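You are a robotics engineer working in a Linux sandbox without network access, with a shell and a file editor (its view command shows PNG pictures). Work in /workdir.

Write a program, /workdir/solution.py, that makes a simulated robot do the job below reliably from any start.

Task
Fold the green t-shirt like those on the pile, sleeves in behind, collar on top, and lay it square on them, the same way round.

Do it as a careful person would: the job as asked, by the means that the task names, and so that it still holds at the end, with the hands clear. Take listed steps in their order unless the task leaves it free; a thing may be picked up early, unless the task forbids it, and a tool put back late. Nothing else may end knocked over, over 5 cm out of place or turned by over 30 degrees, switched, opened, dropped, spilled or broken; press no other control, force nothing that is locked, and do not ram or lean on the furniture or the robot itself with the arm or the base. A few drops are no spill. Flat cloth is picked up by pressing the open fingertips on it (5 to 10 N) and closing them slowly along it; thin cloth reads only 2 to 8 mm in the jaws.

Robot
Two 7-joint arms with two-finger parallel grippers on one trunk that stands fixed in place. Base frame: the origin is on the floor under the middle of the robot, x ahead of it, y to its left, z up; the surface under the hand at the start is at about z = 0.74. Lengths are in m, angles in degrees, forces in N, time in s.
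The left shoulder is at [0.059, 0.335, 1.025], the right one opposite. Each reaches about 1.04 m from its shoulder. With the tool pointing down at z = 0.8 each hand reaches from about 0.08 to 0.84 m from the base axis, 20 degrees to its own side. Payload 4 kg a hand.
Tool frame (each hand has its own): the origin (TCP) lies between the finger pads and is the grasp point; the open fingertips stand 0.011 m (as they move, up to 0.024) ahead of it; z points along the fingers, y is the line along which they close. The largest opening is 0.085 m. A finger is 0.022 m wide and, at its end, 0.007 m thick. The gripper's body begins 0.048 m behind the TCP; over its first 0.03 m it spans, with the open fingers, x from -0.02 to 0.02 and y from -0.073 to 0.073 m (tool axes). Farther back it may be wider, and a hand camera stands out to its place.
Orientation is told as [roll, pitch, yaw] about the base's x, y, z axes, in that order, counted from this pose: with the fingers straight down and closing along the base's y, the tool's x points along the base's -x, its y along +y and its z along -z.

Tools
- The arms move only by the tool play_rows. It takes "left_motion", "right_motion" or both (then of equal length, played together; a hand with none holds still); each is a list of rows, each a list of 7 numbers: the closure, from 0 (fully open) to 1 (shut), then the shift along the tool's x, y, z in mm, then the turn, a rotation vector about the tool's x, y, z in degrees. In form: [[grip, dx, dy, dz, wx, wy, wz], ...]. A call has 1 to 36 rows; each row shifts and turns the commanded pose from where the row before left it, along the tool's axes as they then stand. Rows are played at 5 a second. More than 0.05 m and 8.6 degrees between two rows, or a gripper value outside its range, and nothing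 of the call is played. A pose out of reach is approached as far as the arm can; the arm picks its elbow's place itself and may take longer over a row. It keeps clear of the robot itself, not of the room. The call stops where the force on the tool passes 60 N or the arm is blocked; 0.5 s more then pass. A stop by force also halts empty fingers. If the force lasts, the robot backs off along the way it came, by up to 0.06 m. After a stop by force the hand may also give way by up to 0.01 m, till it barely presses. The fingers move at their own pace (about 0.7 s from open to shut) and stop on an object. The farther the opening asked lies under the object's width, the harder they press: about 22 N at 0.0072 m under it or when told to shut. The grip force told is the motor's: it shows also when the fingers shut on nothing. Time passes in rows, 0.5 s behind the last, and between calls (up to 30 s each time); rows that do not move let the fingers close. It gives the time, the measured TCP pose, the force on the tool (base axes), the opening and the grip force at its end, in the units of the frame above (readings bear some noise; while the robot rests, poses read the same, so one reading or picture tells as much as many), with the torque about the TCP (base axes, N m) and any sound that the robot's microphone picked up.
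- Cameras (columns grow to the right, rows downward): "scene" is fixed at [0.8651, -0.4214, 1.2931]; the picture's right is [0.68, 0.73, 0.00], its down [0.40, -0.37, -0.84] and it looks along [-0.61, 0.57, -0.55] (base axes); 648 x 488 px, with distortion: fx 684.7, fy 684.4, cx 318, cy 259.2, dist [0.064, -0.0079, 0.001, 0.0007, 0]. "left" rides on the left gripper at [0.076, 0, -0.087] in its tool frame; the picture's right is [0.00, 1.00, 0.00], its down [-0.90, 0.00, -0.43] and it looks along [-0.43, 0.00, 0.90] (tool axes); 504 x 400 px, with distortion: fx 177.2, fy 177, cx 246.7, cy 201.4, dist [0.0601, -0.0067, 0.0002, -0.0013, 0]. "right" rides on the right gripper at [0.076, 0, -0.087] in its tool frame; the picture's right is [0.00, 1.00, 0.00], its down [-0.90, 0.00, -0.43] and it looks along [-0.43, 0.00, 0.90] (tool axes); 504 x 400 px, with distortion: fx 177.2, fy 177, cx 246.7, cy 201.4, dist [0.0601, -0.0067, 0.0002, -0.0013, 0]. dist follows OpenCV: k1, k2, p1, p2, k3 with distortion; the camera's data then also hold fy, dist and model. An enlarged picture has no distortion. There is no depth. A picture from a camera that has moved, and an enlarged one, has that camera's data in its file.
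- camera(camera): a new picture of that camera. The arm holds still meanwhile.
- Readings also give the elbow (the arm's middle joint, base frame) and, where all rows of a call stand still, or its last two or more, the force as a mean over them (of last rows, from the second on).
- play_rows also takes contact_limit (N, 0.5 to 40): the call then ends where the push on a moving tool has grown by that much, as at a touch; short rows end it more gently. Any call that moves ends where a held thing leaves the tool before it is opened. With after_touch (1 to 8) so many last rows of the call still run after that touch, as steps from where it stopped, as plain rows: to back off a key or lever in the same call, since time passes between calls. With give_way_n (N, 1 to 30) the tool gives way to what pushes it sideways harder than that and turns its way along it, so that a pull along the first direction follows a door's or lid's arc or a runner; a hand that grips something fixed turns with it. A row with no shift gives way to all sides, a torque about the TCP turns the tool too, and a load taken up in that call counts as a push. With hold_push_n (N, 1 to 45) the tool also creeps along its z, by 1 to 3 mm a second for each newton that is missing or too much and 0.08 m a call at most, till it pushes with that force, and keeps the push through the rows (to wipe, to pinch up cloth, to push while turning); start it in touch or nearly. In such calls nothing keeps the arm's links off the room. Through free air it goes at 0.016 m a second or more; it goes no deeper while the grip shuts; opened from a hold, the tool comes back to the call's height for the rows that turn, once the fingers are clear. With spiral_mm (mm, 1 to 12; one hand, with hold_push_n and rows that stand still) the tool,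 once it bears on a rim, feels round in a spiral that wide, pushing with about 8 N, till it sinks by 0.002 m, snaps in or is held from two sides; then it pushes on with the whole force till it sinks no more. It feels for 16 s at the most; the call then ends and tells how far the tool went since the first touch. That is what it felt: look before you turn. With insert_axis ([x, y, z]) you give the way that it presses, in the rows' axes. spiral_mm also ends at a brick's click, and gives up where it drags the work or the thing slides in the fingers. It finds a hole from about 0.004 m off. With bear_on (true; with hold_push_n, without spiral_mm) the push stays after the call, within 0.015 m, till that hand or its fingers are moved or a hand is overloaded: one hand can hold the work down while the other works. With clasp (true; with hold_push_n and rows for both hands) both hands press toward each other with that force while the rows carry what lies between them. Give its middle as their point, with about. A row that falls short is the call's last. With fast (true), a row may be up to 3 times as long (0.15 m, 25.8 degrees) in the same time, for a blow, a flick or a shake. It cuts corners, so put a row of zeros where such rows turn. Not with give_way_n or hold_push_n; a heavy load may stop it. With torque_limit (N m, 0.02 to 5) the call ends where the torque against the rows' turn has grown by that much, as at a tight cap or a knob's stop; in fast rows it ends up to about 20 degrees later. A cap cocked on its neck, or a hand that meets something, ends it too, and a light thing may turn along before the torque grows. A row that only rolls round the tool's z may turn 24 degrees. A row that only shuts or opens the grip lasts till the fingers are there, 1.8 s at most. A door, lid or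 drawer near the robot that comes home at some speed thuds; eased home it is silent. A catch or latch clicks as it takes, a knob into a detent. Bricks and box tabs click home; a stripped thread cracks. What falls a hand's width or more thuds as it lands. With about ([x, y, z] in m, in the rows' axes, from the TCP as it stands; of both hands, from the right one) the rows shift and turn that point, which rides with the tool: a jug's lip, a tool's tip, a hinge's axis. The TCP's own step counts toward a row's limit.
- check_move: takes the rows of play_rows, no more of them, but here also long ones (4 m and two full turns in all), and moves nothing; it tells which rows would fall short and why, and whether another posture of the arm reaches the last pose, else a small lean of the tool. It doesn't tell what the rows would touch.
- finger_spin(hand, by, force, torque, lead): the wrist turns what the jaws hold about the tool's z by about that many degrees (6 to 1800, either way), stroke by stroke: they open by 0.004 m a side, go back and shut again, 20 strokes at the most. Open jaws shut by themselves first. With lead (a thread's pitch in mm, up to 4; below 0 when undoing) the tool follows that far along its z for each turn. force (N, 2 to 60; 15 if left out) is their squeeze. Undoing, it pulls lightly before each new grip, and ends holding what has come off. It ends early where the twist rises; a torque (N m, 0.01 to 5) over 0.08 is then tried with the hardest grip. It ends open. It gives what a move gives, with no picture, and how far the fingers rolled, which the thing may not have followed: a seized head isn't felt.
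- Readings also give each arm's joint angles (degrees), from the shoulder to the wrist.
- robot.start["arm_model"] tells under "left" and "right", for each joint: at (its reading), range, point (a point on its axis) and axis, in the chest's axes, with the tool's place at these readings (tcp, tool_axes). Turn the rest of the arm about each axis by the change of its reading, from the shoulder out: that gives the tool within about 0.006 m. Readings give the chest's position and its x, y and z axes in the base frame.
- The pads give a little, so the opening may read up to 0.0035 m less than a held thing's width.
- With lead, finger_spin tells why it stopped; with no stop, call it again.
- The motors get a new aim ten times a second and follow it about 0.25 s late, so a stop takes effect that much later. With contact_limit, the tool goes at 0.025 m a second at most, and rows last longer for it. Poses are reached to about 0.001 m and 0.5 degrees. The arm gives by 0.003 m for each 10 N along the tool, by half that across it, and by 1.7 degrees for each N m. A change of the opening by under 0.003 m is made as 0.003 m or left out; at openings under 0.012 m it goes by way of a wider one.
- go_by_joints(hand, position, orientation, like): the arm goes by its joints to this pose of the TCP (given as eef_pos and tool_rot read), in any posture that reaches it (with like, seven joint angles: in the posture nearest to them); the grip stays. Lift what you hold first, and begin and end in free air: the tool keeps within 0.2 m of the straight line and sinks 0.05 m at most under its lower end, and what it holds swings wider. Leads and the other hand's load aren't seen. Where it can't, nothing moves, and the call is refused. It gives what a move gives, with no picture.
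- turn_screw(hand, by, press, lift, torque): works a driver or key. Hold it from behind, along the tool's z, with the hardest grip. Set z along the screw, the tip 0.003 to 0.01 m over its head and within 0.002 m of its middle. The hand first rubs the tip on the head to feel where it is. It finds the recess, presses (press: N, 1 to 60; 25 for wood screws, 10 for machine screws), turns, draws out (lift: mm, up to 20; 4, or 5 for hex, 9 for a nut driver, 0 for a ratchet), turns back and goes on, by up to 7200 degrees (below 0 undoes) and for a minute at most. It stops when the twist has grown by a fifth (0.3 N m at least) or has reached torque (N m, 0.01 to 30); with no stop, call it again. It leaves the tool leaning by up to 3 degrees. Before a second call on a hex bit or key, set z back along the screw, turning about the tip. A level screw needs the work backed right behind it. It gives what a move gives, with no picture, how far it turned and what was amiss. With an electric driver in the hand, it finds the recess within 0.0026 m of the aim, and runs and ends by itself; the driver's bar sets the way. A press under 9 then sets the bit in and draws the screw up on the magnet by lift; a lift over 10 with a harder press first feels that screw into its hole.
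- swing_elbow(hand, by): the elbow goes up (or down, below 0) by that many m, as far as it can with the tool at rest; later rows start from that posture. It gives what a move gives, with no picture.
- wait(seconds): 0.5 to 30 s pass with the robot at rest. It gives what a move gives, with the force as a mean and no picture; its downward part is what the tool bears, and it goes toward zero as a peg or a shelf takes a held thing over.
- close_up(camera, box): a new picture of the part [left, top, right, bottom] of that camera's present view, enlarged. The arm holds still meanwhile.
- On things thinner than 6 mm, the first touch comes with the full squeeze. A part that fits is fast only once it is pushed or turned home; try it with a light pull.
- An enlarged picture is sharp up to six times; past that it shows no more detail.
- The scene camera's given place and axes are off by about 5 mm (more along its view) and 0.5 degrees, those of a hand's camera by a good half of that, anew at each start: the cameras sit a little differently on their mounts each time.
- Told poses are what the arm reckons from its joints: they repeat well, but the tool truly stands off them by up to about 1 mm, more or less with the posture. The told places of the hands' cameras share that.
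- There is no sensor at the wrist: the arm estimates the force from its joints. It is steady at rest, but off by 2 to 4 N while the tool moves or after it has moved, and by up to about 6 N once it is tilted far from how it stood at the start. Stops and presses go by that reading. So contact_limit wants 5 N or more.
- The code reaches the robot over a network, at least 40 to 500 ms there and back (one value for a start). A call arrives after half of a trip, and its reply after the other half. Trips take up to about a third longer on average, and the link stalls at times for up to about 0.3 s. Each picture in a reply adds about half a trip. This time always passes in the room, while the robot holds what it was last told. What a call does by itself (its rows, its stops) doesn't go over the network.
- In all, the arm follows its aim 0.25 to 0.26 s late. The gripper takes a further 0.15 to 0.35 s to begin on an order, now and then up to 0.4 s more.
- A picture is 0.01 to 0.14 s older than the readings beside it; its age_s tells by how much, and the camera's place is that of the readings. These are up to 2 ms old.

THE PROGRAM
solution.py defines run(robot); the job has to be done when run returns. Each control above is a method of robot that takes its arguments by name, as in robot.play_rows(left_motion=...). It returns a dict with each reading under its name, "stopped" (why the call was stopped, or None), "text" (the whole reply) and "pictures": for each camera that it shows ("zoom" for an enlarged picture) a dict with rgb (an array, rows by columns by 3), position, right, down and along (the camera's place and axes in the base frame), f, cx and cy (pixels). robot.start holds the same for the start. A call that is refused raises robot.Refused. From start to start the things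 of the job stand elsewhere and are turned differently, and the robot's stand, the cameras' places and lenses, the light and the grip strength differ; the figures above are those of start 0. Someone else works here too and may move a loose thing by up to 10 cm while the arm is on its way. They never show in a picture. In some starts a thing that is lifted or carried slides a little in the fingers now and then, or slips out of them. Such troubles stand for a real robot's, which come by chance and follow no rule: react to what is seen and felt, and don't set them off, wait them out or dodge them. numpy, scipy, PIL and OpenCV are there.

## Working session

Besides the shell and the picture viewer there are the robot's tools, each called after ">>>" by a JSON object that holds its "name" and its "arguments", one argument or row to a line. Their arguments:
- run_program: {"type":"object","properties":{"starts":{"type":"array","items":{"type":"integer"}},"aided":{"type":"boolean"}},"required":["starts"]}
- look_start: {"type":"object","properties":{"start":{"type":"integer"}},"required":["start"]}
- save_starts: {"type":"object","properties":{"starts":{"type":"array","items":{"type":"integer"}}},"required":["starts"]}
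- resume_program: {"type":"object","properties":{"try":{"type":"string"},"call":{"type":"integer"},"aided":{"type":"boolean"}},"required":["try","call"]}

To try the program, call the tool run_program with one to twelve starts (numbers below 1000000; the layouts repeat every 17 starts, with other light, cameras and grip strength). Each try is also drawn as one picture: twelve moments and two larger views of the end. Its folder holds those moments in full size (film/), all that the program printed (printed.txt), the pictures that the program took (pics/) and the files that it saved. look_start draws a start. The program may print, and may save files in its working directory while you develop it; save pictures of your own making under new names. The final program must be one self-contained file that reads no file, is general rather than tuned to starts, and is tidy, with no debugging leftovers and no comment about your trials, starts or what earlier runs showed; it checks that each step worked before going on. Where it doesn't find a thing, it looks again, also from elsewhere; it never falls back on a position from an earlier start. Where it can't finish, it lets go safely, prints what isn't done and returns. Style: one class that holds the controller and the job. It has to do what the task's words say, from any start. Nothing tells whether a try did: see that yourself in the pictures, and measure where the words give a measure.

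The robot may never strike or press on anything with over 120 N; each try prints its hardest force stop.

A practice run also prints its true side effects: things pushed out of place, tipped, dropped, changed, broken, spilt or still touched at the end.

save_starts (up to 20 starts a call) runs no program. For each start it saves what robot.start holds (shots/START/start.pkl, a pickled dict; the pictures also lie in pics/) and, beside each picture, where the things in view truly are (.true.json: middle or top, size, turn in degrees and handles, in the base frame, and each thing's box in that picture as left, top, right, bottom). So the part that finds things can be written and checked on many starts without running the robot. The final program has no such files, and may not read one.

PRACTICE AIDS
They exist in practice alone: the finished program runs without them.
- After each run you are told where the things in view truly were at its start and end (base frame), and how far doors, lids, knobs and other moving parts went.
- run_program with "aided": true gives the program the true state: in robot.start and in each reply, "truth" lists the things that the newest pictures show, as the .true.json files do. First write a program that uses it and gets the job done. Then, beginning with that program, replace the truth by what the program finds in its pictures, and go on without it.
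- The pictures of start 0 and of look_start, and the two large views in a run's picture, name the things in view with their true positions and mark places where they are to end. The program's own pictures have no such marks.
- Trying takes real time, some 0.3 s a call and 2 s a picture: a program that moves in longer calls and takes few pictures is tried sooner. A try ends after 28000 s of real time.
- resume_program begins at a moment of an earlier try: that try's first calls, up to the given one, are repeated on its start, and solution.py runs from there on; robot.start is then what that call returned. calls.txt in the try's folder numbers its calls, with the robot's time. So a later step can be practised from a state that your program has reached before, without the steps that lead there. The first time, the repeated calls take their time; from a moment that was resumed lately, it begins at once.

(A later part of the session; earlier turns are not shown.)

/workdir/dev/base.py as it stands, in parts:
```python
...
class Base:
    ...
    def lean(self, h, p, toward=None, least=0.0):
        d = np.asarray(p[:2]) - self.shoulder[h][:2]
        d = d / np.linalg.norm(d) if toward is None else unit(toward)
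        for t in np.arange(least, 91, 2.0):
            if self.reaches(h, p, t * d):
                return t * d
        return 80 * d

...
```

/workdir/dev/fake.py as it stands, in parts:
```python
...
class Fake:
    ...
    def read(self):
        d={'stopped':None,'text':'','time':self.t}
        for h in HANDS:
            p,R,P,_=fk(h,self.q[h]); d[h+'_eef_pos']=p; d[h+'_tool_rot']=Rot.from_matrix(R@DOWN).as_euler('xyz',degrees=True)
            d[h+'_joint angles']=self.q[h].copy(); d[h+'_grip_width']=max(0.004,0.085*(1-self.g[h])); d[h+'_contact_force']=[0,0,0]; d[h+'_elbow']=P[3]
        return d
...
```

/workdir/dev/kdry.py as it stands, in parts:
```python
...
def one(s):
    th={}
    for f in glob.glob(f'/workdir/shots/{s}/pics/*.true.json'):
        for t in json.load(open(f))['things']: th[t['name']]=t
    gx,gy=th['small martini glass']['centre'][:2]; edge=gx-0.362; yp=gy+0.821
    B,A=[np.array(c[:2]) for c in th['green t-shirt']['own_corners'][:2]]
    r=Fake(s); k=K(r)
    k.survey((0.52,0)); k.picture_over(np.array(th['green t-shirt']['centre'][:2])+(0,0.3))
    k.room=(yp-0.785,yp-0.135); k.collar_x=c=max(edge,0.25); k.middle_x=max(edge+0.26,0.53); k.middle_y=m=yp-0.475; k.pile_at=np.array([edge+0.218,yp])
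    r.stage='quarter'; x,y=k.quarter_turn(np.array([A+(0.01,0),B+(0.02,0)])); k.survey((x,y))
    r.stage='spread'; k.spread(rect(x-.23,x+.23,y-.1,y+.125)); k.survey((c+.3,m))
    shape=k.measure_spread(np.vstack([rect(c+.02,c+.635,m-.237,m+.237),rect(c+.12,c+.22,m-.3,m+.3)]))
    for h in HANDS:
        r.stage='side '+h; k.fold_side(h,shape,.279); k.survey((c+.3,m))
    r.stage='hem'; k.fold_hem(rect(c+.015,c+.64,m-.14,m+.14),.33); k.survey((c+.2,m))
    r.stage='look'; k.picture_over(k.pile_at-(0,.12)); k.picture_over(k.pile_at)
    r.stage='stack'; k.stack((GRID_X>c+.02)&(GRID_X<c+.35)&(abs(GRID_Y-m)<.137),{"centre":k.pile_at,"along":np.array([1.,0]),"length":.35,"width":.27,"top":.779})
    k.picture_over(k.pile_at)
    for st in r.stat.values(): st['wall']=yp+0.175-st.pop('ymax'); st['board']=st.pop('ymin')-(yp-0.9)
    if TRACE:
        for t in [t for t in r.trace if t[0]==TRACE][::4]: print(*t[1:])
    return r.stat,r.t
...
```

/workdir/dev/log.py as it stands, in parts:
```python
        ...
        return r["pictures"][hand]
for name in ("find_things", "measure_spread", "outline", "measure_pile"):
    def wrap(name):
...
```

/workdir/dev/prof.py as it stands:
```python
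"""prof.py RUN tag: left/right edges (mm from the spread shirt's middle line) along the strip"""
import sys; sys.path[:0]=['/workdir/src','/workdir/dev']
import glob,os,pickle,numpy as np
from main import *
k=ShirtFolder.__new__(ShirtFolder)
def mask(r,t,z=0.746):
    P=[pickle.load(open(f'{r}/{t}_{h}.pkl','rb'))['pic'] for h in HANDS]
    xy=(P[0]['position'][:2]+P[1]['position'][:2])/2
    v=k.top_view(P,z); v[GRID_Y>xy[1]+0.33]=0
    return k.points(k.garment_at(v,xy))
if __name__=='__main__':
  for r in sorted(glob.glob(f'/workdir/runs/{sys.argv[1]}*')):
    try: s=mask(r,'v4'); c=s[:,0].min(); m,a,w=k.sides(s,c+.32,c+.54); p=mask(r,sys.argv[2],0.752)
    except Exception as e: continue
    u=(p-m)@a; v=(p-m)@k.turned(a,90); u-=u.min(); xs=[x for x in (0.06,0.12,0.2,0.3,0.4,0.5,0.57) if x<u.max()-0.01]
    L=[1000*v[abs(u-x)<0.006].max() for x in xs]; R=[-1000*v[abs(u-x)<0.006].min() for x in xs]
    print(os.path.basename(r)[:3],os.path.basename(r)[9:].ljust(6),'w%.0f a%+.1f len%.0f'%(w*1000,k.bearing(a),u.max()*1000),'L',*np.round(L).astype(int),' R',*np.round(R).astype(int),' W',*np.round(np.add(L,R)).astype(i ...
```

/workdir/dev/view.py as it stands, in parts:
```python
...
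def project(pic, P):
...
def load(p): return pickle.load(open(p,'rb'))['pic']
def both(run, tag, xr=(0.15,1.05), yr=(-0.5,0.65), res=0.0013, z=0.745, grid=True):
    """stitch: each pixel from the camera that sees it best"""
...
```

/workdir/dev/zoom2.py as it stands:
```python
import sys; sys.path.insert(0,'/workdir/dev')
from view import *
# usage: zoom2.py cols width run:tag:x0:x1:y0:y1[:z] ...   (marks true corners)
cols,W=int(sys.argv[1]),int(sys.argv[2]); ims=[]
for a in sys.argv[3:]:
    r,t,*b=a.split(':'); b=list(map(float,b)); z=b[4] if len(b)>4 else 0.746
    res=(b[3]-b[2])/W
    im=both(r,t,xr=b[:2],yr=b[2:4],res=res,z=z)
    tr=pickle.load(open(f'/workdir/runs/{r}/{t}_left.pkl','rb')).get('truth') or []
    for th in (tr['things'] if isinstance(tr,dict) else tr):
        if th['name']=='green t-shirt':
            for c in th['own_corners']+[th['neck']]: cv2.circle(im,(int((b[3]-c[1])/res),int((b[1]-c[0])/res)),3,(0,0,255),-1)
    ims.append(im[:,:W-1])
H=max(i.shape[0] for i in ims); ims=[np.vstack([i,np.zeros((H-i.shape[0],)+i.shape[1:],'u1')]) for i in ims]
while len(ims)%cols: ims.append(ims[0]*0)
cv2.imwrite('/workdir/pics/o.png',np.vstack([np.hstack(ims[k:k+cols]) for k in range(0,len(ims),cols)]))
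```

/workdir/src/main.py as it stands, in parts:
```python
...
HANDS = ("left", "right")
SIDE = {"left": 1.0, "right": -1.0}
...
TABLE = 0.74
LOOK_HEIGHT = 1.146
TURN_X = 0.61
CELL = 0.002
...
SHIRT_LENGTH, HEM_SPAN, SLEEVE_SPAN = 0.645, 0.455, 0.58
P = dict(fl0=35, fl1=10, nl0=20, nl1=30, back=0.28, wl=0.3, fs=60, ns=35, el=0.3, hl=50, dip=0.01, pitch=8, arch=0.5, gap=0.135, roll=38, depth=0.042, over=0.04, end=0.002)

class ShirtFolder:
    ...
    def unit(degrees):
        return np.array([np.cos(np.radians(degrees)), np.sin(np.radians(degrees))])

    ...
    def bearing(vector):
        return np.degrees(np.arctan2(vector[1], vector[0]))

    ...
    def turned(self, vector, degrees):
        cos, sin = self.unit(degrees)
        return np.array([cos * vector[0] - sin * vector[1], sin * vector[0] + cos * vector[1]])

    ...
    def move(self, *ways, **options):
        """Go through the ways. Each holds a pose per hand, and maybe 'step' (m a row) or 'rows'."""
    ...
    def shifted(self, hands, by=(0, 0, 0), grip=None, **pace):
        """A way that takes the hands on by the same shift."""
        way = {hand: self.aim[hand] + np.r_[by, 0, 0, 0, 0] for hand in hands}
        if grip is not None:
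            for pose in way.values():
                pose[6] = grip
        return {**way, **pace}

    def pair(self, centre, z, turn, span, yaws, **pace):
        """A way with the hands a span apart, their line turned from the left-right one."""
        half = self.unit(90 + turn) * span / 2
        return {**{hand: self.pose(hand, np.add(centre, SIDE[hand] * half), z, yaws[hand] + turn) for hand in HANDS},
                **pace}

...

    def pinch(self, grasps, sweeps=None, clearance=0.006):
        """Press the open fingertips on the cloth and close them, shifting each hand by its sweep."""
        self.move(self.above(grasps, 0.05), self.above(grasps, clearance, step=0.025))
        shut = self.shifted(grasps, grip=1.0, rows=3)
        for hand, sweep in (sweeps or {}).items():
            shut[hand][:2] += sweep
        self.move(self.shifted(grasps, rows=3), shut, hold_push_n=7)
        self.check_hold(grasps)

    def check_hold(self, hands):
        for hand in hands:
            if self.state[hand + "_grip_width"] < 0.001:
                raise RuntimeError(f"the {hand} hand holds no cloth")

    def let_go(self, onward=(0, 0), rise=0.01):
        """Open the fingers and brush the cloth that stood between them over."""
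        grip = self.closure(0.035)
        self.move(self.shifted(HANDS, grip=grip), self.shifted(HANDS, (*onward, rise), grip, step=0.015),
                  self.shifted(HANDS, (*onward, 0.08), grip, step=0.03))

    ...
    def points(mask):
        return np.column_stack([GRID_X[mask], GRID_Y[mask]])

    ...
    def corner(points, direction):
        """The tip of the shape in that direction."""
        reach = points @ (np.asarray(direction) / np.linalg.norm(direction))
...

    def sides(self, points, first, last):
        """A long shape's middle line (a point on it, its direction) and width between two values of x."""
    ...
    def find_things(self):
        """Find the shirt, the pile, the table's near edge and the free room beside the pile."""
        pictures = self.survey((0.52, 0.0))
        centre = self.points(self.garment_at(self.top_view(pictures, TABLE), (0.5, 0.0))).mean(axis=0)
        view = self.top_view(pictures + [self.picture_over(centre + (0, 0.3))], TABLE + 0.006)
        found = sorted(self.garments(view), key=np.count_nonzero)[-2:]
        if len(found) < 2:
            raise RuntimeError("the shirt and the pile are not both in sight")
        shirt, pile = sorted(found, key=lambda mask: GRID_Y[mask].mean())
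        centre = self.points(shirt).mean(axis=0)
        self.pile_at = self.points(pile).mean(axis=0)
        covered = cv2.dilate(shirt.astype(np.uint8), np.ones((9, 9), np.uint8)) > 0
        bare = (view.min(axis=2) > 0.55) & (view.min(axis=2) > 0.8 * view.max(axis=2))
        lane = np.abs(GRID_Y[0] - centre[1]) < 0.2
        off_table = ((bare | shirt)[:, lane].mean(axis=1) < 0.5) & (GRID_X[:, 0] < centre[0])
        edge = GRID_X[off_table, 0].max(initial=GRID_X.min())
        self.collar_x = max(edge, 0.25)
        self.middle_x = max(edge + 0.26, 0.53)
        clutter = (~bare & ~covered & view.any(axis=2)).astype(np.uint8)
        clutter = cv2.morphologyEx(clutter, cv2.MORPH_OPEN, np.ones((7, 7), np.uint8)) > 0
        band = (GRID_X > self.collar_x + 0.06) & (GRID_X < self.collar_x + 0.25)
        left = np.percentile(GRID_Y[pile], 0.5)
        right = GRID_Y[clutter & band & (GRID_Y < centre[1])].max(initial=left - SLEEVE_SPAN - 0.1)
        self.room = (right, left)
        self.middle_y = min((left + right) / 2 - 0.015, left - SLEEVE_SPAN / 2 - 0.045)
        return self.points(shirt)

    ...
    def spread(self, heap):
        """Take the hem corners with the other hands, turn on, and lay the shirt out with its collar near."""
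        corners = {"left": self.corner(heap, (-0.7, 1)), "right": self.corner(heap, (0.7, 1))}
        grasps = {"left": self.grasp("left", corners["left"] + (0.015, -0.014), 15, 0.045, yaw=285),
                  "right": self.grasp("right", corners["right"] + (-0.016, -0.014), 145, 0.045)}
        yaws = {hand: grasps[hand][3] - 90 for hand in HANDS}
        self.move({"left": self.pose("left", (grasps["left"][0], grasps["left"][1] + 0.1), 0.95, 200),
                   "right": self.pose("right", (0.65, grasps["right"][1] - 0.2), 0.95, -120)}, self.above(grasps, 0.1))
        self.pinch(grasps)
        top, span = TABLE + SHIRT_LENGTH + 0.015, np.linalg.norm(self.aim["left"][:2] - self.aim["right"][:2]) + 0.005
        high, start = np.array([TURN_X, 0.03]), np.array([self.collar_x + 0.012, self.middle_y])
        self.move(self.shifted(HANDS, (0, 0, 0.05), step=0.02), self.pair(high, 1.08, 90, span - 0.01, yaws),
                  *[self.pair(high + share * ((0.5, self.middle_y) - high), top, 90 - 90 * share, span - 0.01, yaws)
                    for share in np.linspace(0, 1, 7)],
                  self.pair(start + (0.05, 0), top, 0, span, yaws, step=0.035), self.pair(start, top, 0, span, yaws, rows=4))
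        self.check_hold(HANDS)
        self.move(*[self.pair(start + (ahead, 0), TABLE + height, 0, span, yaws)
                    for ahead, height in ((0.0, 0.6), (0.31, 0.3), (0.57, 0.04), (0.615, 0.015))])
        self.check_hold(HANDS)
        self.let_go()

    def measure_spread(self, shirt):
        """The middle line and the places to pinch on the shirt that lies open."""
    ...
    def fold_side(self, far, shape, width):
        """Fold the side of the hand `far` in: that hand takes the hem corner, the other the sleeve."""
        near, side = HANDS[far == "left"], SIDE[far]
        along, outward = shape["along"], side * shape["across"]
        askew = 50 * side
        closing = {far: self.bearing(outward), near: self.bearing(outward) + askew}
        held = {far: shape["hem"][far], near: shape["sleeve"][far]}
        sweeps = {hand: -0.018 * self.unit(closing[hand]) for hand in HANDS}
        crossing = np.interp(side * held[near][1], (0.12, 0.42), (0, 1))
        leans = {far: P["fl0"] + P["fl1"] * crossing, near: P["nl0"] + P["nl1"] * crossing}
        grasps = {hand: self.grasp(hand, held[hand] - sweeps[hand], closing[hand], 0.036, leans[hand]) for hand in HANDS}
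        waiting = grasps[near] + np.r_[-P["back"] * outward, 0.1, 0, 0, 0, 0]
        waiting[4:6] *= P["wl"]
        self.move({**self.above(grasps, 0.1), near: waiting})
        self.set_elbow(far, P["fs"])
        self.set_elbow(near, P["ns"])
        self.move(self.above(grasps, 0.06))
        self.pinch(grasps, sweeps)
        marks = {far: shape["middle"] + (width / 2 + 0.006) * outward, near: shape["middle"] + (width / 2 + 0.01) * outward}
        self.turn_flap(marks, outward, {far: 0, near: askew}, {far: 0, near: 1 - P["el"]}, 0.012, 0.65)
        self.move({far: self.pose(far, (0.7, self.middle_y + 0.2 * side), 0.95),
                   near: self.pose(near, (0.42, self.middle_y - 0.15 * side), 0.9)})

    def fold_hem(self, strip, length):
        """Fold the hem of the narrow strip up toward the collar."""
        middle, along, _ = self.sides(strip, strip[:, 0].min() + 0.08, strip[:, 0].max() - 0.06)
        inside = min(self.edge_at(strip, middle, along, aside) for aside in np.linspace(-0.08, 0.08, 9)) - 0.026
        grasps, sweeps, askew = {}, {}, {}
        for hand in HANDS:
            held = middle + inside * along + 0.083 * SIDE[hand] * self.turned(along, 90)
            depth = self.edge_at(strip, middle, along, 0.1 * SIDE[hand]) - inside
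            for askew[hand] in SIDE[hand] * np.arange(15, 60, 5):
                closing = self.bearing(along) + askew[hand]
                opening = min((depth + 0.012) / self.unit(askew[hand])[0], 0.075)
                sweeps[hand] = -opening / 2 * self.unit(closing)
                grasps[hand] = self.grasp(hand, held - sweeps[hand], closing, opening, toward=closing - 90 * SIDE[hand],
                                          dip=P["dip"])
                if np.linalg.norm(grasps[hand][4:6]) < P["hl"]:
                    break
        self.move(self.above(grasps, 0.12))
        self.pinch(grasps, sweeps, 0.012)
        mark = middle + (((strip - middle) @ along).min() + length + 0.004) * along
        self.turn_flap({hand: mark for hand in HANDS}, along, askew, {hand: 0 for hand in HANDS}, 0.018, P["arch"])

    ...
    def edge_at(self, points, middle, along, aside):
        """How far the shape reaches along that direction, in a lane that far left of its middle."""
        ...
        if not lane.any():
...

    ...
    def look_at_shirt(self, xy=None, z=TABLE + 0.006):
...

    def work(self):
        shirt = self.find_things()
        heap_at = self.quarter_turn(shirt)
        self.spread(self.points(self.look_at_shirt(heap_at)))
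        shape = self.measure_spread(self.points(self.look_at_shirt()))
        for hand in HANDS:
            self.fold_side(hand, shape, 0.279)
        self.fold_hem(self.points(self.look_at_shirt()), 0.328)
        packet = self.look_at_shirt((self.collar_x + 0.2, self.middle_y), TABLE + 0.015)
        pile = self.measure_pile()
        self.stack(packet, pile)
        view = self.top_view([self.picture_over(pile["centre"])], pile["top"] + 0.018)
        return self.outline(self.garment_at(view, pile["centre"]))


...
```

View /workdir/pics/f.png

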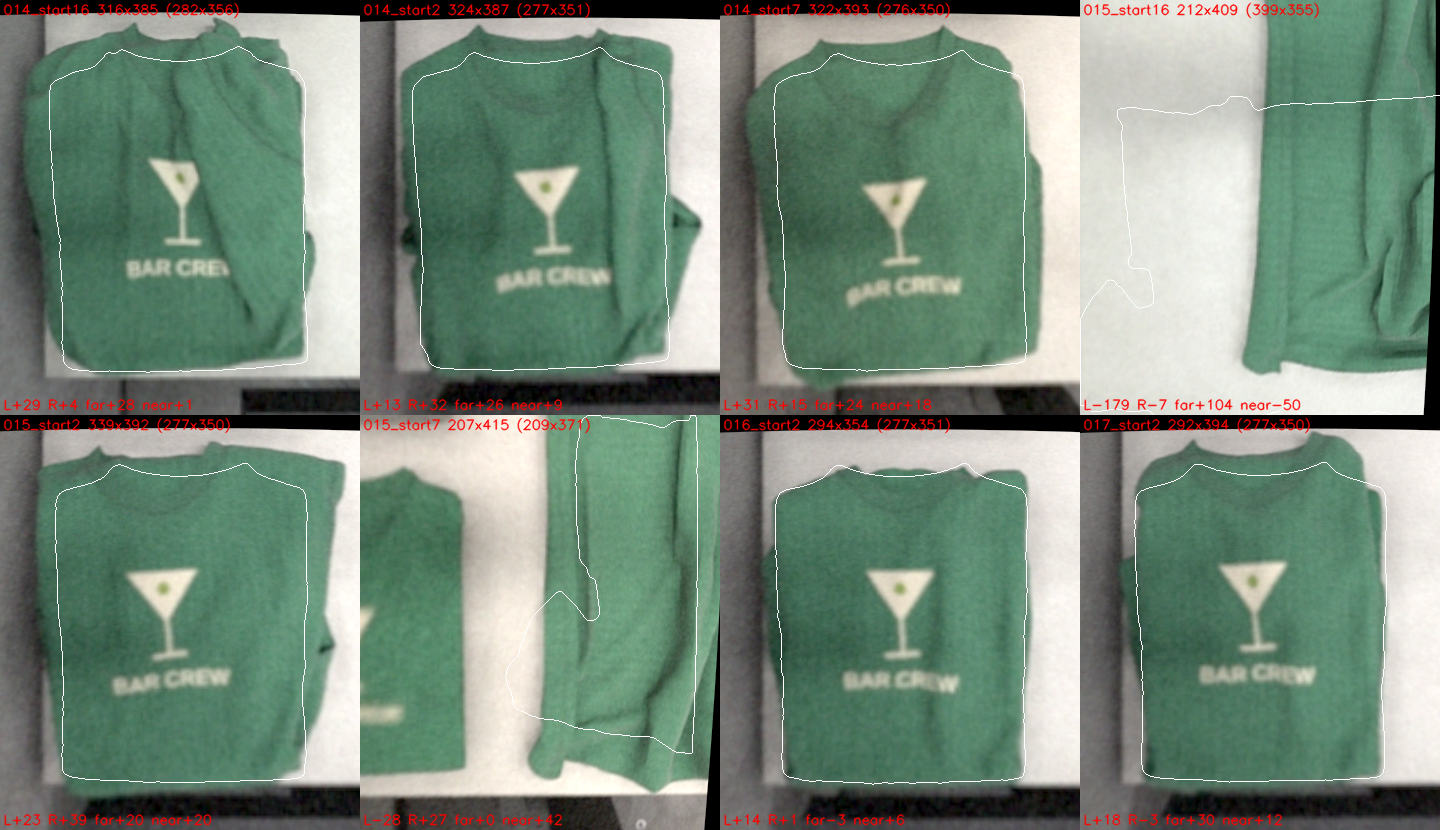

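View /workdir/pics/o.png

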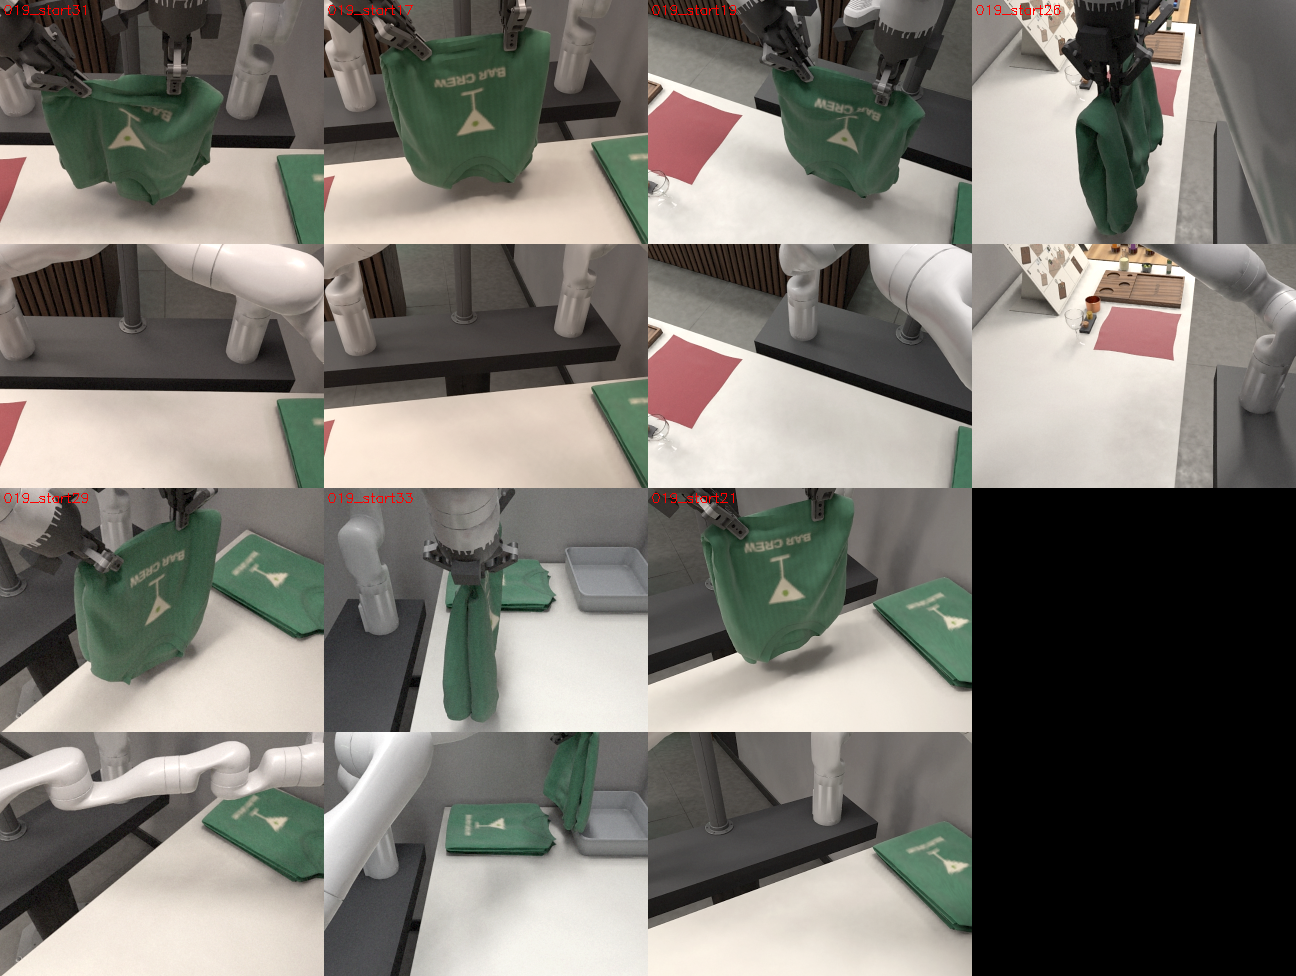

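```bash
cd /workdir; cat > dev/skew.py <<'E'
import sys; sys.path[:0]=['/workdir/src','/workdir/dev']
from prof import *
for r in [r for a in sys.argv[1:] for r in sorted(glob.glob(f'/workdir/runs/{a}*'))]:
    if not os.path.exists(r+'/v4_right.pkl'): continue
    s=mask(r,'v4'); c=s[:,0].min(); m,a,w=k.sides(s,c+.32,c+.54); n=k.turned(a,90)
    tr=pickle.load(open(r+'/v4_left.pkl','rb'))['truth']; t=[t for t in (tr['things'] if isinstance(tr,dict) else tr) if t['name']=='green t-shirt'][0]
    o=np.array(t['own_corners'])[:,:2]; neck=np.array(t['neck'][:2])
    u=(s-m)@a; v=(s-m)@n
    hem=[u[abs(v-y)<0.01].max() for y in (0.18,-0.18)]; sh=[u[abs(v-y)<0.01].min() for y in (0.17,-0.17,0.235,-0.235)]
    print(r[14:].ljust(12),'axis %+.1f hemshear %+.0fmm shoulder L-R %+.0f %+.0f neck off %+.0f len %.0f sleeves %+.0f %+.0f tips'%(k.bearing(a),1000*(hem[0]-hem[1]),1000*(sh[0]-sh[1]),1000*(sh[2]-sh[3]),1000*(neck-m)@n,1000*(np.mean(hem)-(neck-m)@a),1000*v.max(),1000*v.min()),np.round(1000*(o[2:]-m)@n), 'sh170 %.0f'%(1000*(np.mean(sh[:2])-(neck-m)@a)))
E
python3 dev/skew.py 014 018 019; grep -A2 "^pinch" runs/019_start24/log.txt | tail -14 | cut -c1-90; grep measure_spread runs/019_start2[46]/log.txt; python3 dev/zoom2.py 2 700 019_start24:v4:0.28:0.66:-0.55:0.27 019_start26:v4:0.24:0.62:-0.55:0.27 019_start21:v4:0.24:0.62:-0.4:0.42 019_start26:v5:0.24:0.62:-0.55:0.27; python3 - <<'E'
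import cv2,numpy as np,glob
a=cv2.imread('/workdir/pics/o.png'); b=cv2.imread(sorted(glob.glob('/workdir/runs/019_start24/pics/*_scene.png'))[-1]); c=cv2.imread(sorted(glob.glob('/workdir/runs/019_start24/pics/*_scene.png'))[-2])
d=np.hstack([c,b]); d=cv2.resize(d,(a.shape[1],int(d.shape[0]*a.shape[1]/d.shape[1]))); cv2.imwrite('/workdir/pics/o.png',np.vstack([a,d]))
E
```

```text
014_start12  axis -2.6 hemshear -2mm shoulder L-R -7 -13 neck off -13 len 607 sleeves +302 -300 tips [-291.  261.] sh170 35
014_start16  axis -2.5 hemshear -10mm shoulder L-R -8 -12 neck off -2 len 606 sleeves +300 -308 tips [-299.  253.] sh170 27
014_start2   axis -3.6 hemshear +0mm shoulder L-R +2 -2 neck off -2 len 610 sleeves +276 -309 tips [-287.  231.] sh170 33
014_start7   axis -1.1 hemshear +11mm shoulder L-R +6 +1 neck off +3 len 591 sleeves +309 -296 tips [-283.  280.] sh170 34
018_start12  axis -4.3 hemshear +7mm shoulder L-R +6 +4 neck off +3 len 623 sleeves +258 -278 tips [-263.  194.] sh170 46
018_start16  axis -3.0 hemshear -14mm shoulder L-R +1 -18 neck off -6 len 606 sleeves +273 -296 tips [-274.  197.] sh170 11
018_start2   axis -0.6 hemshear -4mm shoulder L-R +7 +1 neck off +6 len 614 sleeves +289 -284 tips [-245.  242.] sh170 21
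018_start3   axis -2.2 hemshear -14mm shoulder L-R -4 -5 neck off +7 len 619 sleeves +301 -294 tips [-261.  265.] sh170 34
018_start5   axis -0.1 hemshear +7mm shoulder L-R +5 +1 neck off -3 len 619 sleeves +281 -327 tips [-327.  230.] sh170 28
018_start7   axis -2.4 hemshear +13mm shoulder L-R +18 +3 neck off -3 len 593 sleeves +271 -301 tips [-270.  225.] sh170 37
019_start17  axis -1.8 hemshear -14mm shoulder L-R -6 -30 neck off -8 len 598 sleeves +268 -286 tips [-261.  210.] sh170 15
019_start19  axis -4.4 hemshear -12mm shoulder L-R -13 -15 neck off -1 len 612 sleeves +271 -301 tips [-292.  216.] sh170 26
019_start21  axis -4.9 hemshear -16mm shoulder L-R +2 +7 neck off -5 len 626 sleeves +283 -345 tips [-335.  265.] sh170 40
019_start24  axis -2.8 hemshear +10mm shoulder L-R +18 +26 neck off +0 len 606 sleeves +302 -345 tips [-336.  282.] sh170 36
019_start26  axis -1.9 hemshear -8mm shoulder L-R -5 -3 neck off -9 len 576 sleeves +276 -329 tips [-321.  237.] sh170 -5
019_start29  axis -5.2 hemshear -7mm shoulder L-R +5 -5 neck off -6 len 620 sleeves +283 -306 tips [-274.  231.] sh170 29
019_start31  axis +0.4 hemshear +8mm shoulder L-R +0 -7 neck off +9 len 603 sleeves +276 -294 tips [-269.  227.] sh170 37
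019_start33  axis -2.6 hemshear -17mm shoulder L-R -7 -17 neck off -4 len 636 sleeves +300 -304 tips [-271.  256.] sh170 25
--
pinch t=107.4 real=615  
     L [0.954 0.097 0.752] [177  40  -2] F [1.3, 0.2, 0.0] w0.0361 [  9  85 -52  26  78  4
     R [0.47  0.153 0.75 ] [-133   15   16] F [-1.2, 0.0, -0.8] w0.0361 [ 29  55 -37  92  
pinch t=109.3 real=632  
     L [0.96  0.08  0.751] [177  41  -3] F [-0.2, 1.1, 5.2] w0.0045 [ 12  87 -52  22  77  
     R [0.485 0.145 0.745] [-133   15   16] F [-1.7, 1.7, 4.5] w0.0025 [ 27  56 -37  92  6
--
pinch t=129.7 real=716  
     L [ 0.45  -0.427  0.753] [127  30 -39] F [1.8, -0.2, -1.8] w0.0353 [  82   69   32   
     R [ 0.921 -0.364  0.753] [-183   45   -2] F [-2.6, -0.9, -0.7] w0.0353 [-23  78 -54  
pinch t=131.6 real=731  
     L [ 0.468 -0.423  0.75 ] [127  30 -39] F [-1.0, -1.0, 3.4] w0.0000 [  80   70   33   
     R [ 0.926 -0.347  0.752] [-183   45   -3] F [-3.7, -1.6, 1.2] w0.0028 [-20  78 -53  6
runs/019_start24/log.txt:  == measure_spread {'middle': [0.764, -0.125], 'along': [0.999, -0.05], 'across': [0.05, 0.999], 'hem': {'left': [0.947, 0.079], 'right': [0.916, -0.345]}, 'sleeve': {'left': [0.481, 0.138], 'right': [0.459, -0.409]}}
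runs/019_start26/log.txt:  == measure_spread {'middle': [0.718, -0.137], 'along': [0.999, -0.033], 'across': [0.033, 0.999], 'hem': {'left': [0.878, 0.067], 'right': [0.872, -0.352]}, 'sleeve': {'left': [0.382, 0.123], 'right': [0.384, -0.416]}}
```

View /workdir/pics/o.png

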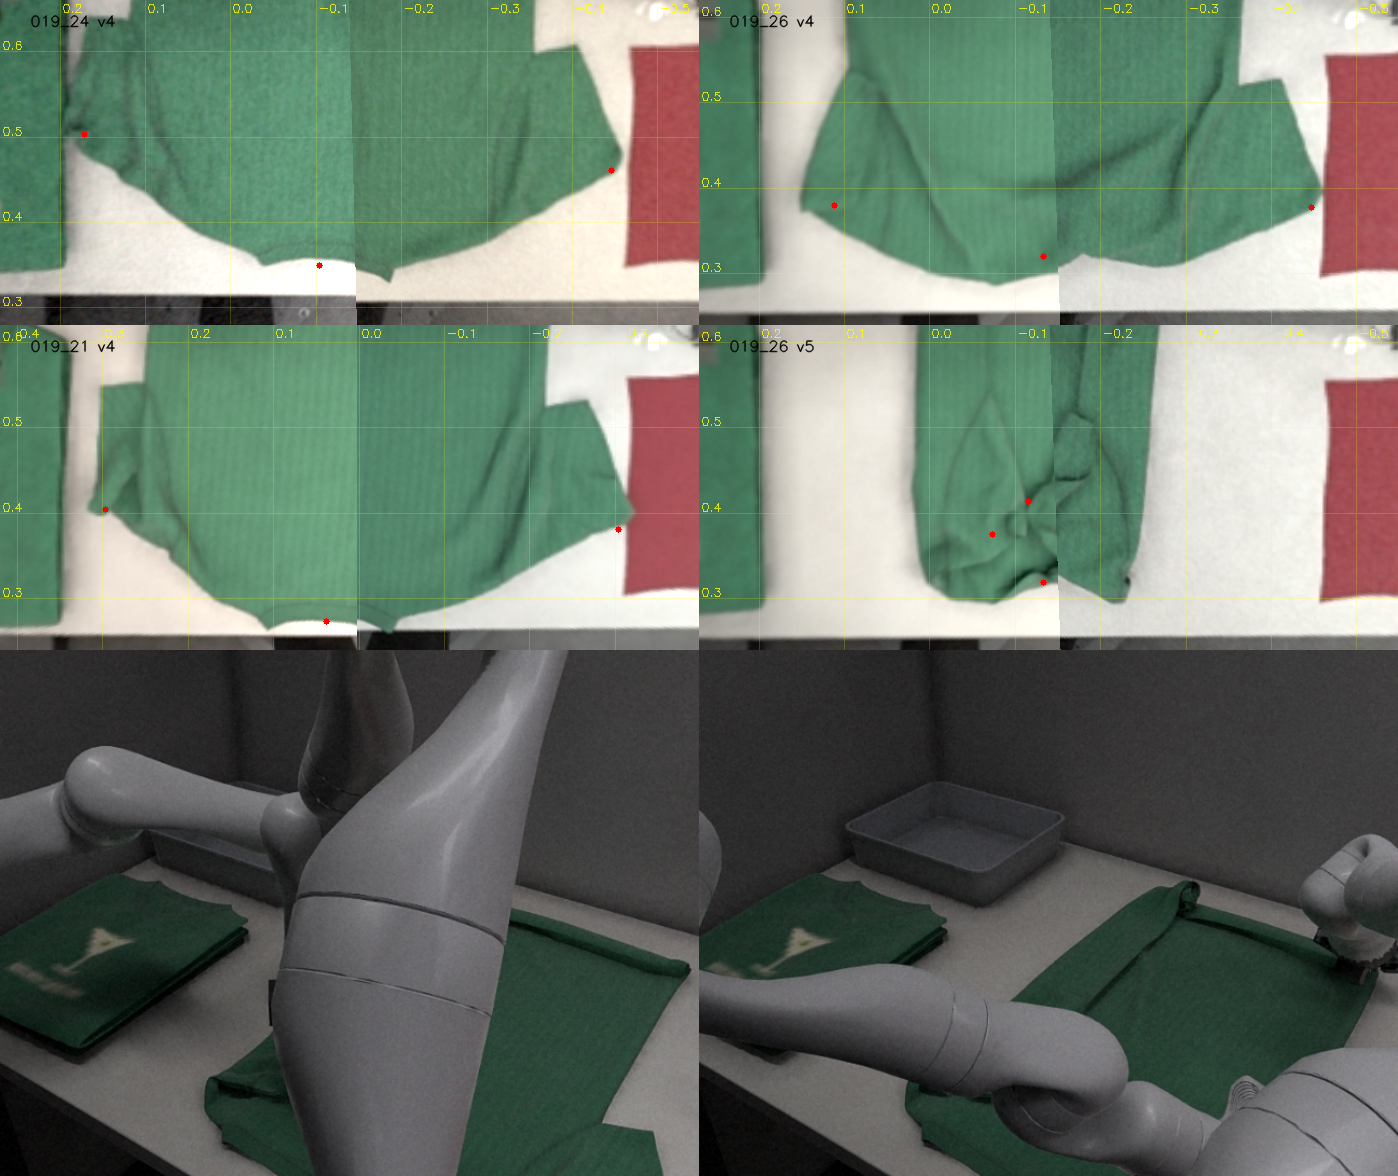

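```bash
cd /workdir; python3 - <<'E'
import sys; sys.path.insert(0,'dev')
from view import *
import glob,json
cols=[]
for r in ['019_start17','019_start19','019_start33','019_start29']:
    d=pickle.load(open(f'runs/{r}/v5_left.pkl','rb')); y=d['pic']['position'][1]-0.116
    def T(v):
        tr=pickle.load(open(f'runs/{r}/{v}_left.pkl','rb'))['truth']; return np.array([t for t in (tr['things'] if isinstance(tr,dict) else tr) if t['name']=='green t-shirt'][0]['own_corners'])
    ims=[]
    for v,x0,x1,z in (('v5',T('v5')[:2,0].mean()-0.1,T('v5')[:2,0].mean()+0.06,0.76),('v6',T('v6')[:2,0].mean()-0.1,T('v6')[:2,0].mean()+0.14,0.775)):
        res=0.36/385; im=both(r,v,xr=(x0,x1),yr=(y-.18,y+.18),res=res,z=z,grid=False)
        for c in T(v)[:2]: cv2.circle(im,(int((y+.18-c[1])/res),int((x1-c[0])/res)),3,(0,0,255),-1)
        ims.append(im[:int((x1-x0)/res)-2,:384]); print(r,v,T(v)[:2].tolist())
    f=sorted(glob.glob(f'runs/{r}/pics/*_scene.png'))[-4]; s=cv2.imread(f); j=json.load(open(f[:-3]+'json')); j=j.get('camera',j); p={k:(np.array(v,float) if isinstance(v,list) else v) for k,v in j.items()}
    u,v=project(p,np.r_[T('v6')[:2,0].mean(),y,0.78]); u=int(np.clip(u-150,0,348)); v=int(np.clip(v-120,0,248)); s=cv2.resize(s[v:v+240,u:u+300],(384,307)); s=np.clip((s/np.percentile(s,98))**0.7*245,0,255).astype('u1')
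    cols.append(np.vstack([ims[0],s,ims[1]]))
H=min(c.shape[0] for c in cols); cv2.imwrite('pics/o.png',np.hstack([c[:H] for c in cols]))
E
for r in 17 19 33; do grep -A2 -E "^(pinch|turn_flap)" runs/019_start$r/log.txt | grep -v "^--" | tail -15 | head -9 | tail -6 | cut -c1-80; done
```

```text
019_start17 v5 [[0.913, -0.003, 0.76], [0.927, -0.111, 0.759]]
019_start17 v6 [[0.372, 0.079, 0.767], [0.376, -0.101, 0.76]]
019_start19 v5 [[0.838, -0.109, 0.757], [0.882, -0.219, 0.761]]
019_start19 v6 [[0.347, -0.041, 0.749], [0.305, -0.177, 0.767]]
019_start33 v5 [[0.848, 0.078, 0.747], [0.876, 0.0, 0.759]]
019_start33 v6 [[0.327, 0.116, 0.751], [0.299, 0.028, 0.754]]
019_start29 v5 [[0.905, 0.089, 0.76], [0.934, -0.027, 0.76]]
019_start29 v6 [[0.428, 0.168, 0.758], [0.38, 0.027, 0.753]]
pinch t=154.3 real=819  
     L [0.932 0.033 0.756] [144  34 -34] F [-2.0, -0.5, 0.2] w0.0068 [  5  82 -2
     R [ 0.93  -0.112  0.753] [-141   33   36] F [0.3, -1.1, 1.9] w0.0087 [ -3  
turn_flap t=159.9 real=884  
     L [0.401 0.044 0.771] [ 34 -44 -20] F [-0.8, 0.4, -1.5] w0.0065 [ -1  71 -4
     R [ 0.398 -0.104  0.772] [-41 -42  26] F [2.1, -1.4, -4.1] w0.0053 [-10  67
pinch t=165.7 real=810  
     L [ 0.885 -0.078  0.755] [136  29 -39] F [-0.9, 1.4, 2.3] w0.0056 [ 12  82 
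     R [ 0.871 -0.224  0.753] [-134   22   37] F [0.0, -0.6, -0.2] w0.0064 [-12 
turn_flap t=171.4 real=868  
     L [ 0.333 -0.038  0.772] [ 36 -44 -22] F [-1.3, -1.1, -0.3] w0.0052 [  5  6
     R [ 0.326 -0.185  0.771] [-54 -32  28] F [0.8, -0.5, 0.1] w0.0052 [-23  54 
pinch t=146.0 real=768  
     L [0.876 0.12  0.754] [132  22 -38] F [-3.0, -3.7, 3.6] w0.0067 [ -4  79 -2
     R [ 0.868 -0.019  0.753] [-128   22   43] F [1.1, 2.6, 1.6] w0.0058 [  2  8
turn_flap t=151.5 real=820  
     L [0.325 0.147 0.77 ] [ 42 -38 -22] F [-1.2, -1.9, 0.4] w0.0061 [-14  58 -3
     R [0.318 0.007 0.768] [-58 -32  35] F [0.8, 1.2, 0.3] w0.0051 [ -6  62 -42 
```

View /workdir/pics/o.png

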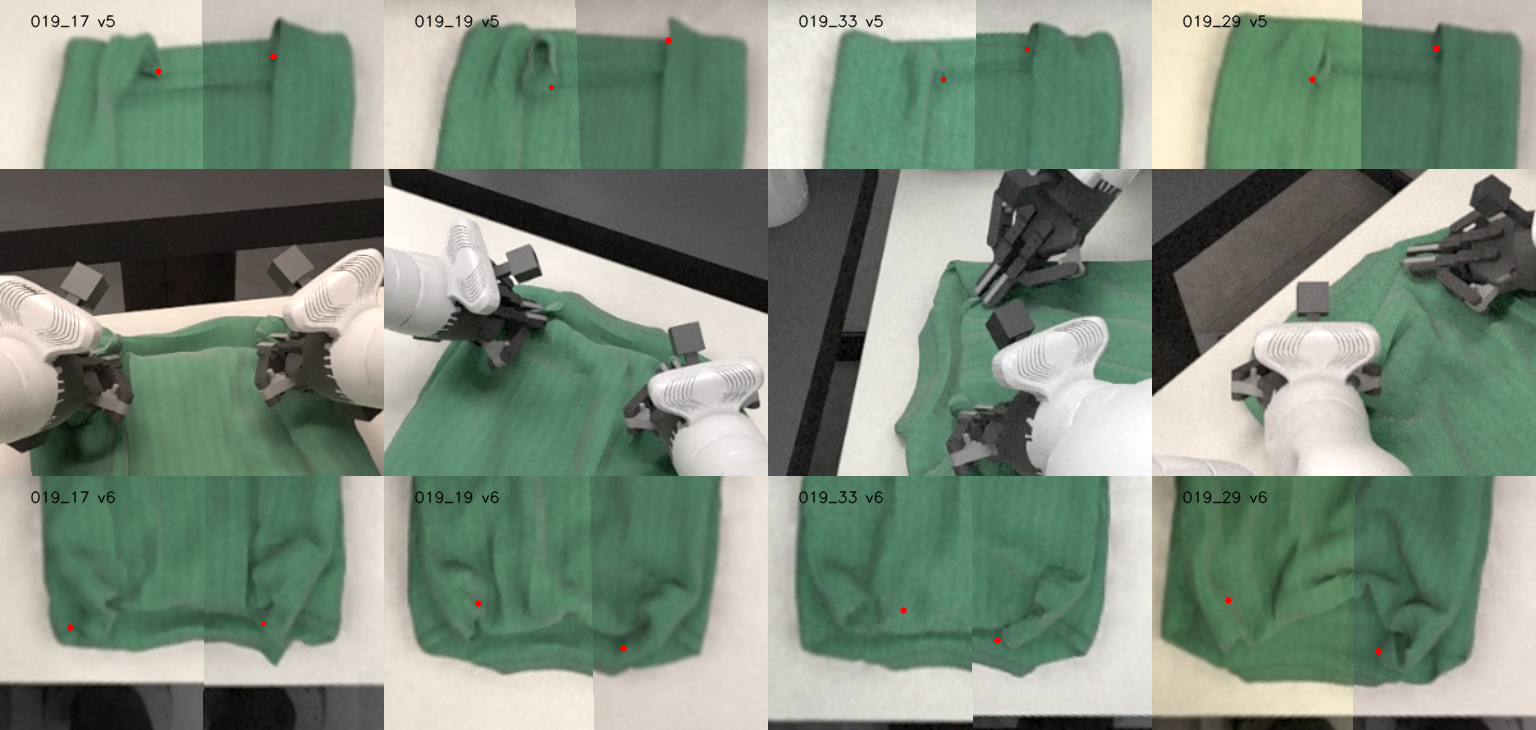

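```bash
cd /workdir; cp src/main.py src/main_019.py; python3 - <<'E'
import re
s=open('src/main.py').read()
def rep(a,b):
    global s
    assert s.count(a)==1,(s.count(a),a)
    s=s.replace(a,b)
def body(name,new):
    global s
    m=re.search(r'    def %s\(.*?(?=\n    def |\n    @|\n    # ---|\n\n\ndef )'%name,s,re.S); s=s[:m.start()]+new.strip('\n')+'\n'+s[m.end():]
body('turn_flap','''
    def turn_flap(self, marks, outward, ends, rise, arch, slanted=False):
        """Carry the pinched flap over the fold line, which passes through each hand's mark, while
        each hand turns to its end's yaw and lean. It comes down steeply, or else slanted."""
        ways = []
        for share in np.linspace(0, 1, 11)[1:]:
            done = (1 - np.cos(np.pi * share)) / 2
            way = {"step": 0.035}
            for hand in HANDS:
                pose = self.aim[hand]
                radius = (pose[:2] - marks[hand]) @ outward
                lift = rise * share + arch * radius * np.sin(np.pi * (done if slanted else share))
                way[hand] = pose + np.r_[-2 * radius * done * outward, lift, done * (ends[hand] - pose[3:6]), 0]
            ways.append(way)
        self.move(*ways)
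        self.check_hold(HANDS)
        self.let_go(-0.025 * outward)
''')
rep("self.move(self.shifted(grasps, rows=3), shut, hold_push_n=7)","self.move(self.shifted(grasps, rows=3), shut, hold_push_n=push)")
rep("def pinch(self, grasps, sweeps=None, clearance=0.006):","def pinch(self, grasps, sweeps=None, clearance=0.006, push=7):")
rep("np.array([self.collar_x + 0.012, self.middle_y])","np.array([self.collar_x - 0.035, self.middle_y])")
rep("((0.0, 0.6), (0.31, 0.3), (0.57, 0.04), (0.615, 0.015))","((0.35, 0.305), (0.615, 0.04), (0.66, 0.015))")
body('measure_spread','''
    def measure_side(self, shirt, far, shift):
        """The shirt's middle line, which lies that far left of the shape's, and where to pinch one side."""
        collar, side = shirt[:, 0].min(), SIDE[far]
        middle, along, width = self.sides(shirt, collar + 0.32, collar + 0.54)
        across = self.turned(along, 90)
        hem = self.edge_at(shirt, middle, along, side * (width / 2 - 0.025))
        hem = middle + (hem - 0.022) * along + side * (width / 2 - 0.022) * across
        tip = self.corner(shirt[shirt[:, 0] < collar + 0.25], side * across - 0.45 * along)
        limit = self.room[1] - 0.055 if far == "left" else self.room[0] + 0.042
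        aside = (tip - middle) @ across - side * max(0.026, side * (tip[1] - limit))
        sleeve = middle + (0.032 - self.edge_at(shirt, middle, -along, -aside)) * along + aside * across
        return {"middle": middle + shift * across, "along": along, "width": width, "hem": hem, "sleeve": sleeve}
''')
rep('''along, outward = shape["along"], side * shape["across"]
        askew = 50 * side''','''outward, askew = self.turned(shape["along"], 90 * side), 50 * side''')
rep('''held = {far: shape["hem"][far], near: shape["sleeve"][far]}
        sweeps = {hand: -0.018 * self.unit(closing[hand]) for hand in HANDS}''','''held, openings = {far: shape["hem"], near: shape["sleeve"]}, {far: 0.036, near: 0.042}
        sweeps = {hand: -openings[hand] / 2 * self.unit(closing[hand]) for hand in HANDS}''')
rep("closing[hand], 0.036, leans[hand]) for hand in HANDS}","closing[hand], openings[hand], leans[hand])\n                  for hand in HANDS}")
rep('''        self.pinch(grasps, sweeps)
''','''        self.pinch(grasps, sweeps, push=9)
''')
rep('''(width / 2 + 0.006) * outward, near: shape["middle"] + (width / 2 + 0.01) * outward}
        self.turn_flap(marks, outward, {far: 0, near: askew}, {far: 0, near: 1 - P["el"]}, 0.012, 0.65)''','''width / 2 * outward, near: shape["middle"] + (width / 2 + 0.005) * outward}
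        ends = {far: self.aim[far][3:6], near: np.r_[self.aim[near][3] - 2 * askew, P["el"] * self.aim[near][4:6]]}
        self.turn_flap(marks, outward, ends, 0.012, 0.65)''')
rep('''held = middle + inside * along + 0.083 * SIDE[hand]''','''held = middle + inside * along + 0.075 * SIDE[hand]''')
rep('''        self.pinch(grasps, sweeps, 0.012)
''','''        self.pinch(grasps, sweeps, 0.012, push=9)
''')
rep('''        self.turn_flap({hand: mark for hand in HANDS}, along, askew, {hand: 0 for hand in HANDS}, 0.018, P["arch"])''',
'''        ends = {hand: np.array([80 * SIDE[hand], -8, -38 * SIDE[hand]]) for hand in HANDS}
        self.turn_flap({hand: mark for hand in HANDS}, along, ends, 0.018, P["arch"], slanted=True)''')
rep('''        shape = self.measure_spread(self.points(self.look_at_shirt()))
        for hand in HANDS:
            self.fold_side(hand, shape, 0.279)
        self.fold_hem(self.points(self.look_at_shirt()), 0.328)''','''        width = 0.276
        shape = self.measure_side(self.points(self.look_at_shirt()), "left", 0)
        self.fold_side("left", shape, width)
        shape = self.measure_side(self.points(self.look_at_shirt()), "right", (shape["width"] - width) / 4)
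        self.fold_side("right", shape, width)
        self.fold_hem(self.points(self.look_at_shirt()), 0.335)''')
rep("gap=0.135","gap=0.17"); rep("end=0.002","end=0.005"); rep("arch=0.5","arch=0.55")
open('src/main.py','w').write(s)
k=open('dev/kdry.py').read()
k=k.replace("shape=k.measure_spread(","sh=(").replace("k.fold_side(h,shape,.279)","k.fold_side(h,k.measure_side(sh,h,0),.276)")
open('dev/kdry.py','w').write(k)
l=open('dev/log.py').read().replace('"measure_spread"','"measure_side"'); open('dev/log.py','w').write(l)
E
python3 dev/kdry.py 7 12 2 16
```

```text
start      err 0.000(16) clear 0.330(16) cam 0.243(7) q4 89(2) q6lo 74(2) q6hi 102(7) q7 156(12) q3 74(7) wall 0.166(7) low 0.371(2)
quarter    err 0.000(12) clear 0.198(12) cam 0.200(7) q4 121(2) q6lo 11(2) q6hi 104(7) q7 112(7) q3 57(7) wall 0.166(2) low 0.092(7)
spread     err 0.027(2) clear 0.185(7) cam 0.237(7) q4 128(16) q6lo 19(16) q6hi 117(16) q7 146(16) q3 49(12) wall 0.073(2) low 0.117(16)
side left  err 0.000(2) clear 0.199(7) cam 0.225(16) q4 123(2) q6lo 13(16) q6hi 117(16) q7 133(16) q3 98(16) wall 0.166(2) low 0.130(16)
side right err 0.000(16) clear 0.174(2) cam 0.228(2) q4 116(16) q6lo 6(2) q6hi 117(2) q7 138(2) q3 97(2) wall 0.166(2) low 0.129(7)
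hem        err 0.000(2) clear 0.301(12) cam 0.154(12) q4 135(16) q6lo 1(2) q6hi 101(7) q7 133(2) q3 52(16) wall 0.153(7) low 0.145(7)
look       err 0.000(7) clear 0.413(16) cam 0.262(16) q4 83(2) q6lo 96(2) q6hi 100(7) q7 90(7) q3 37(2) wall 0.161(7) low 0.517(7)
stack      err 0.000(12) clear 0.182(16) cam 0.105(7) q4 138(2) q6lo -8(2) q6hi 100(7) q7 149(16) q3 65(2) wall 0.065(2) low 0.127(16)
time [187, 194, 187, 190]
```

```bash
cd /workdir; python3 - <<'E'
s=open('src/main.py').read()
def rep(a,b):
    global s
    assert s.count(a)==1,(s.count(a),a)
    s=s.replace(a,b)
rep("np.array([self.collar_x - 0.035, self.middle_y])","np.array([NEAREST_X, self.middle_y])")
rep("TURN_X = 0.61","TURN_X, NEAREST_X = 0.61, 0.248")
rep("max(edge, 0.25)","max(edge, 0.265)")
rep('''        self.move(*[self.pair(start + (ahead, 0), TABLE + height, 0, span, yaws)
                    for ahead, height in ((0.35, 0.305), (0.615, 0.04), (0.66, 0.015))])''','''        hem = self.collar_x + 0.625
        self.move(*[self.pair((x, self.middle_y), TABLE + height, 0, span, yaws)
                    for x, height in ((NEAREST_X + 0.03, 0.595), (hem - 0.31, 0.3), (hem - 0.045, 0.04), (hem, 0.015))])''')
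open('src/main.py','w').write(s)
E
sed -i 's/max(edge,0.25)/max(edge,0.265)/' dev/kdry.py; python3 dev/kdry.py 7 12 2 16 9 | sed -n '3p;6p'; cat src/main.py dev/log.py > solution.py
```

```text
spread     err 0.000(2) clear 0.185(7) cam 0.237(7) q4 128(16) q6lo 19(16) q6hi 113(7) q7 146(16) q3 50(12) wall 0.078(7) low 0.117(16)
hem        err 0.000(9) clear 0.301(12) cam 0.154(12) q4 133(16) q6lo 3(2) q6hi 101(7) q7 133(9) q3 52(16) wall 0.153(7) low 0.145(7)
```

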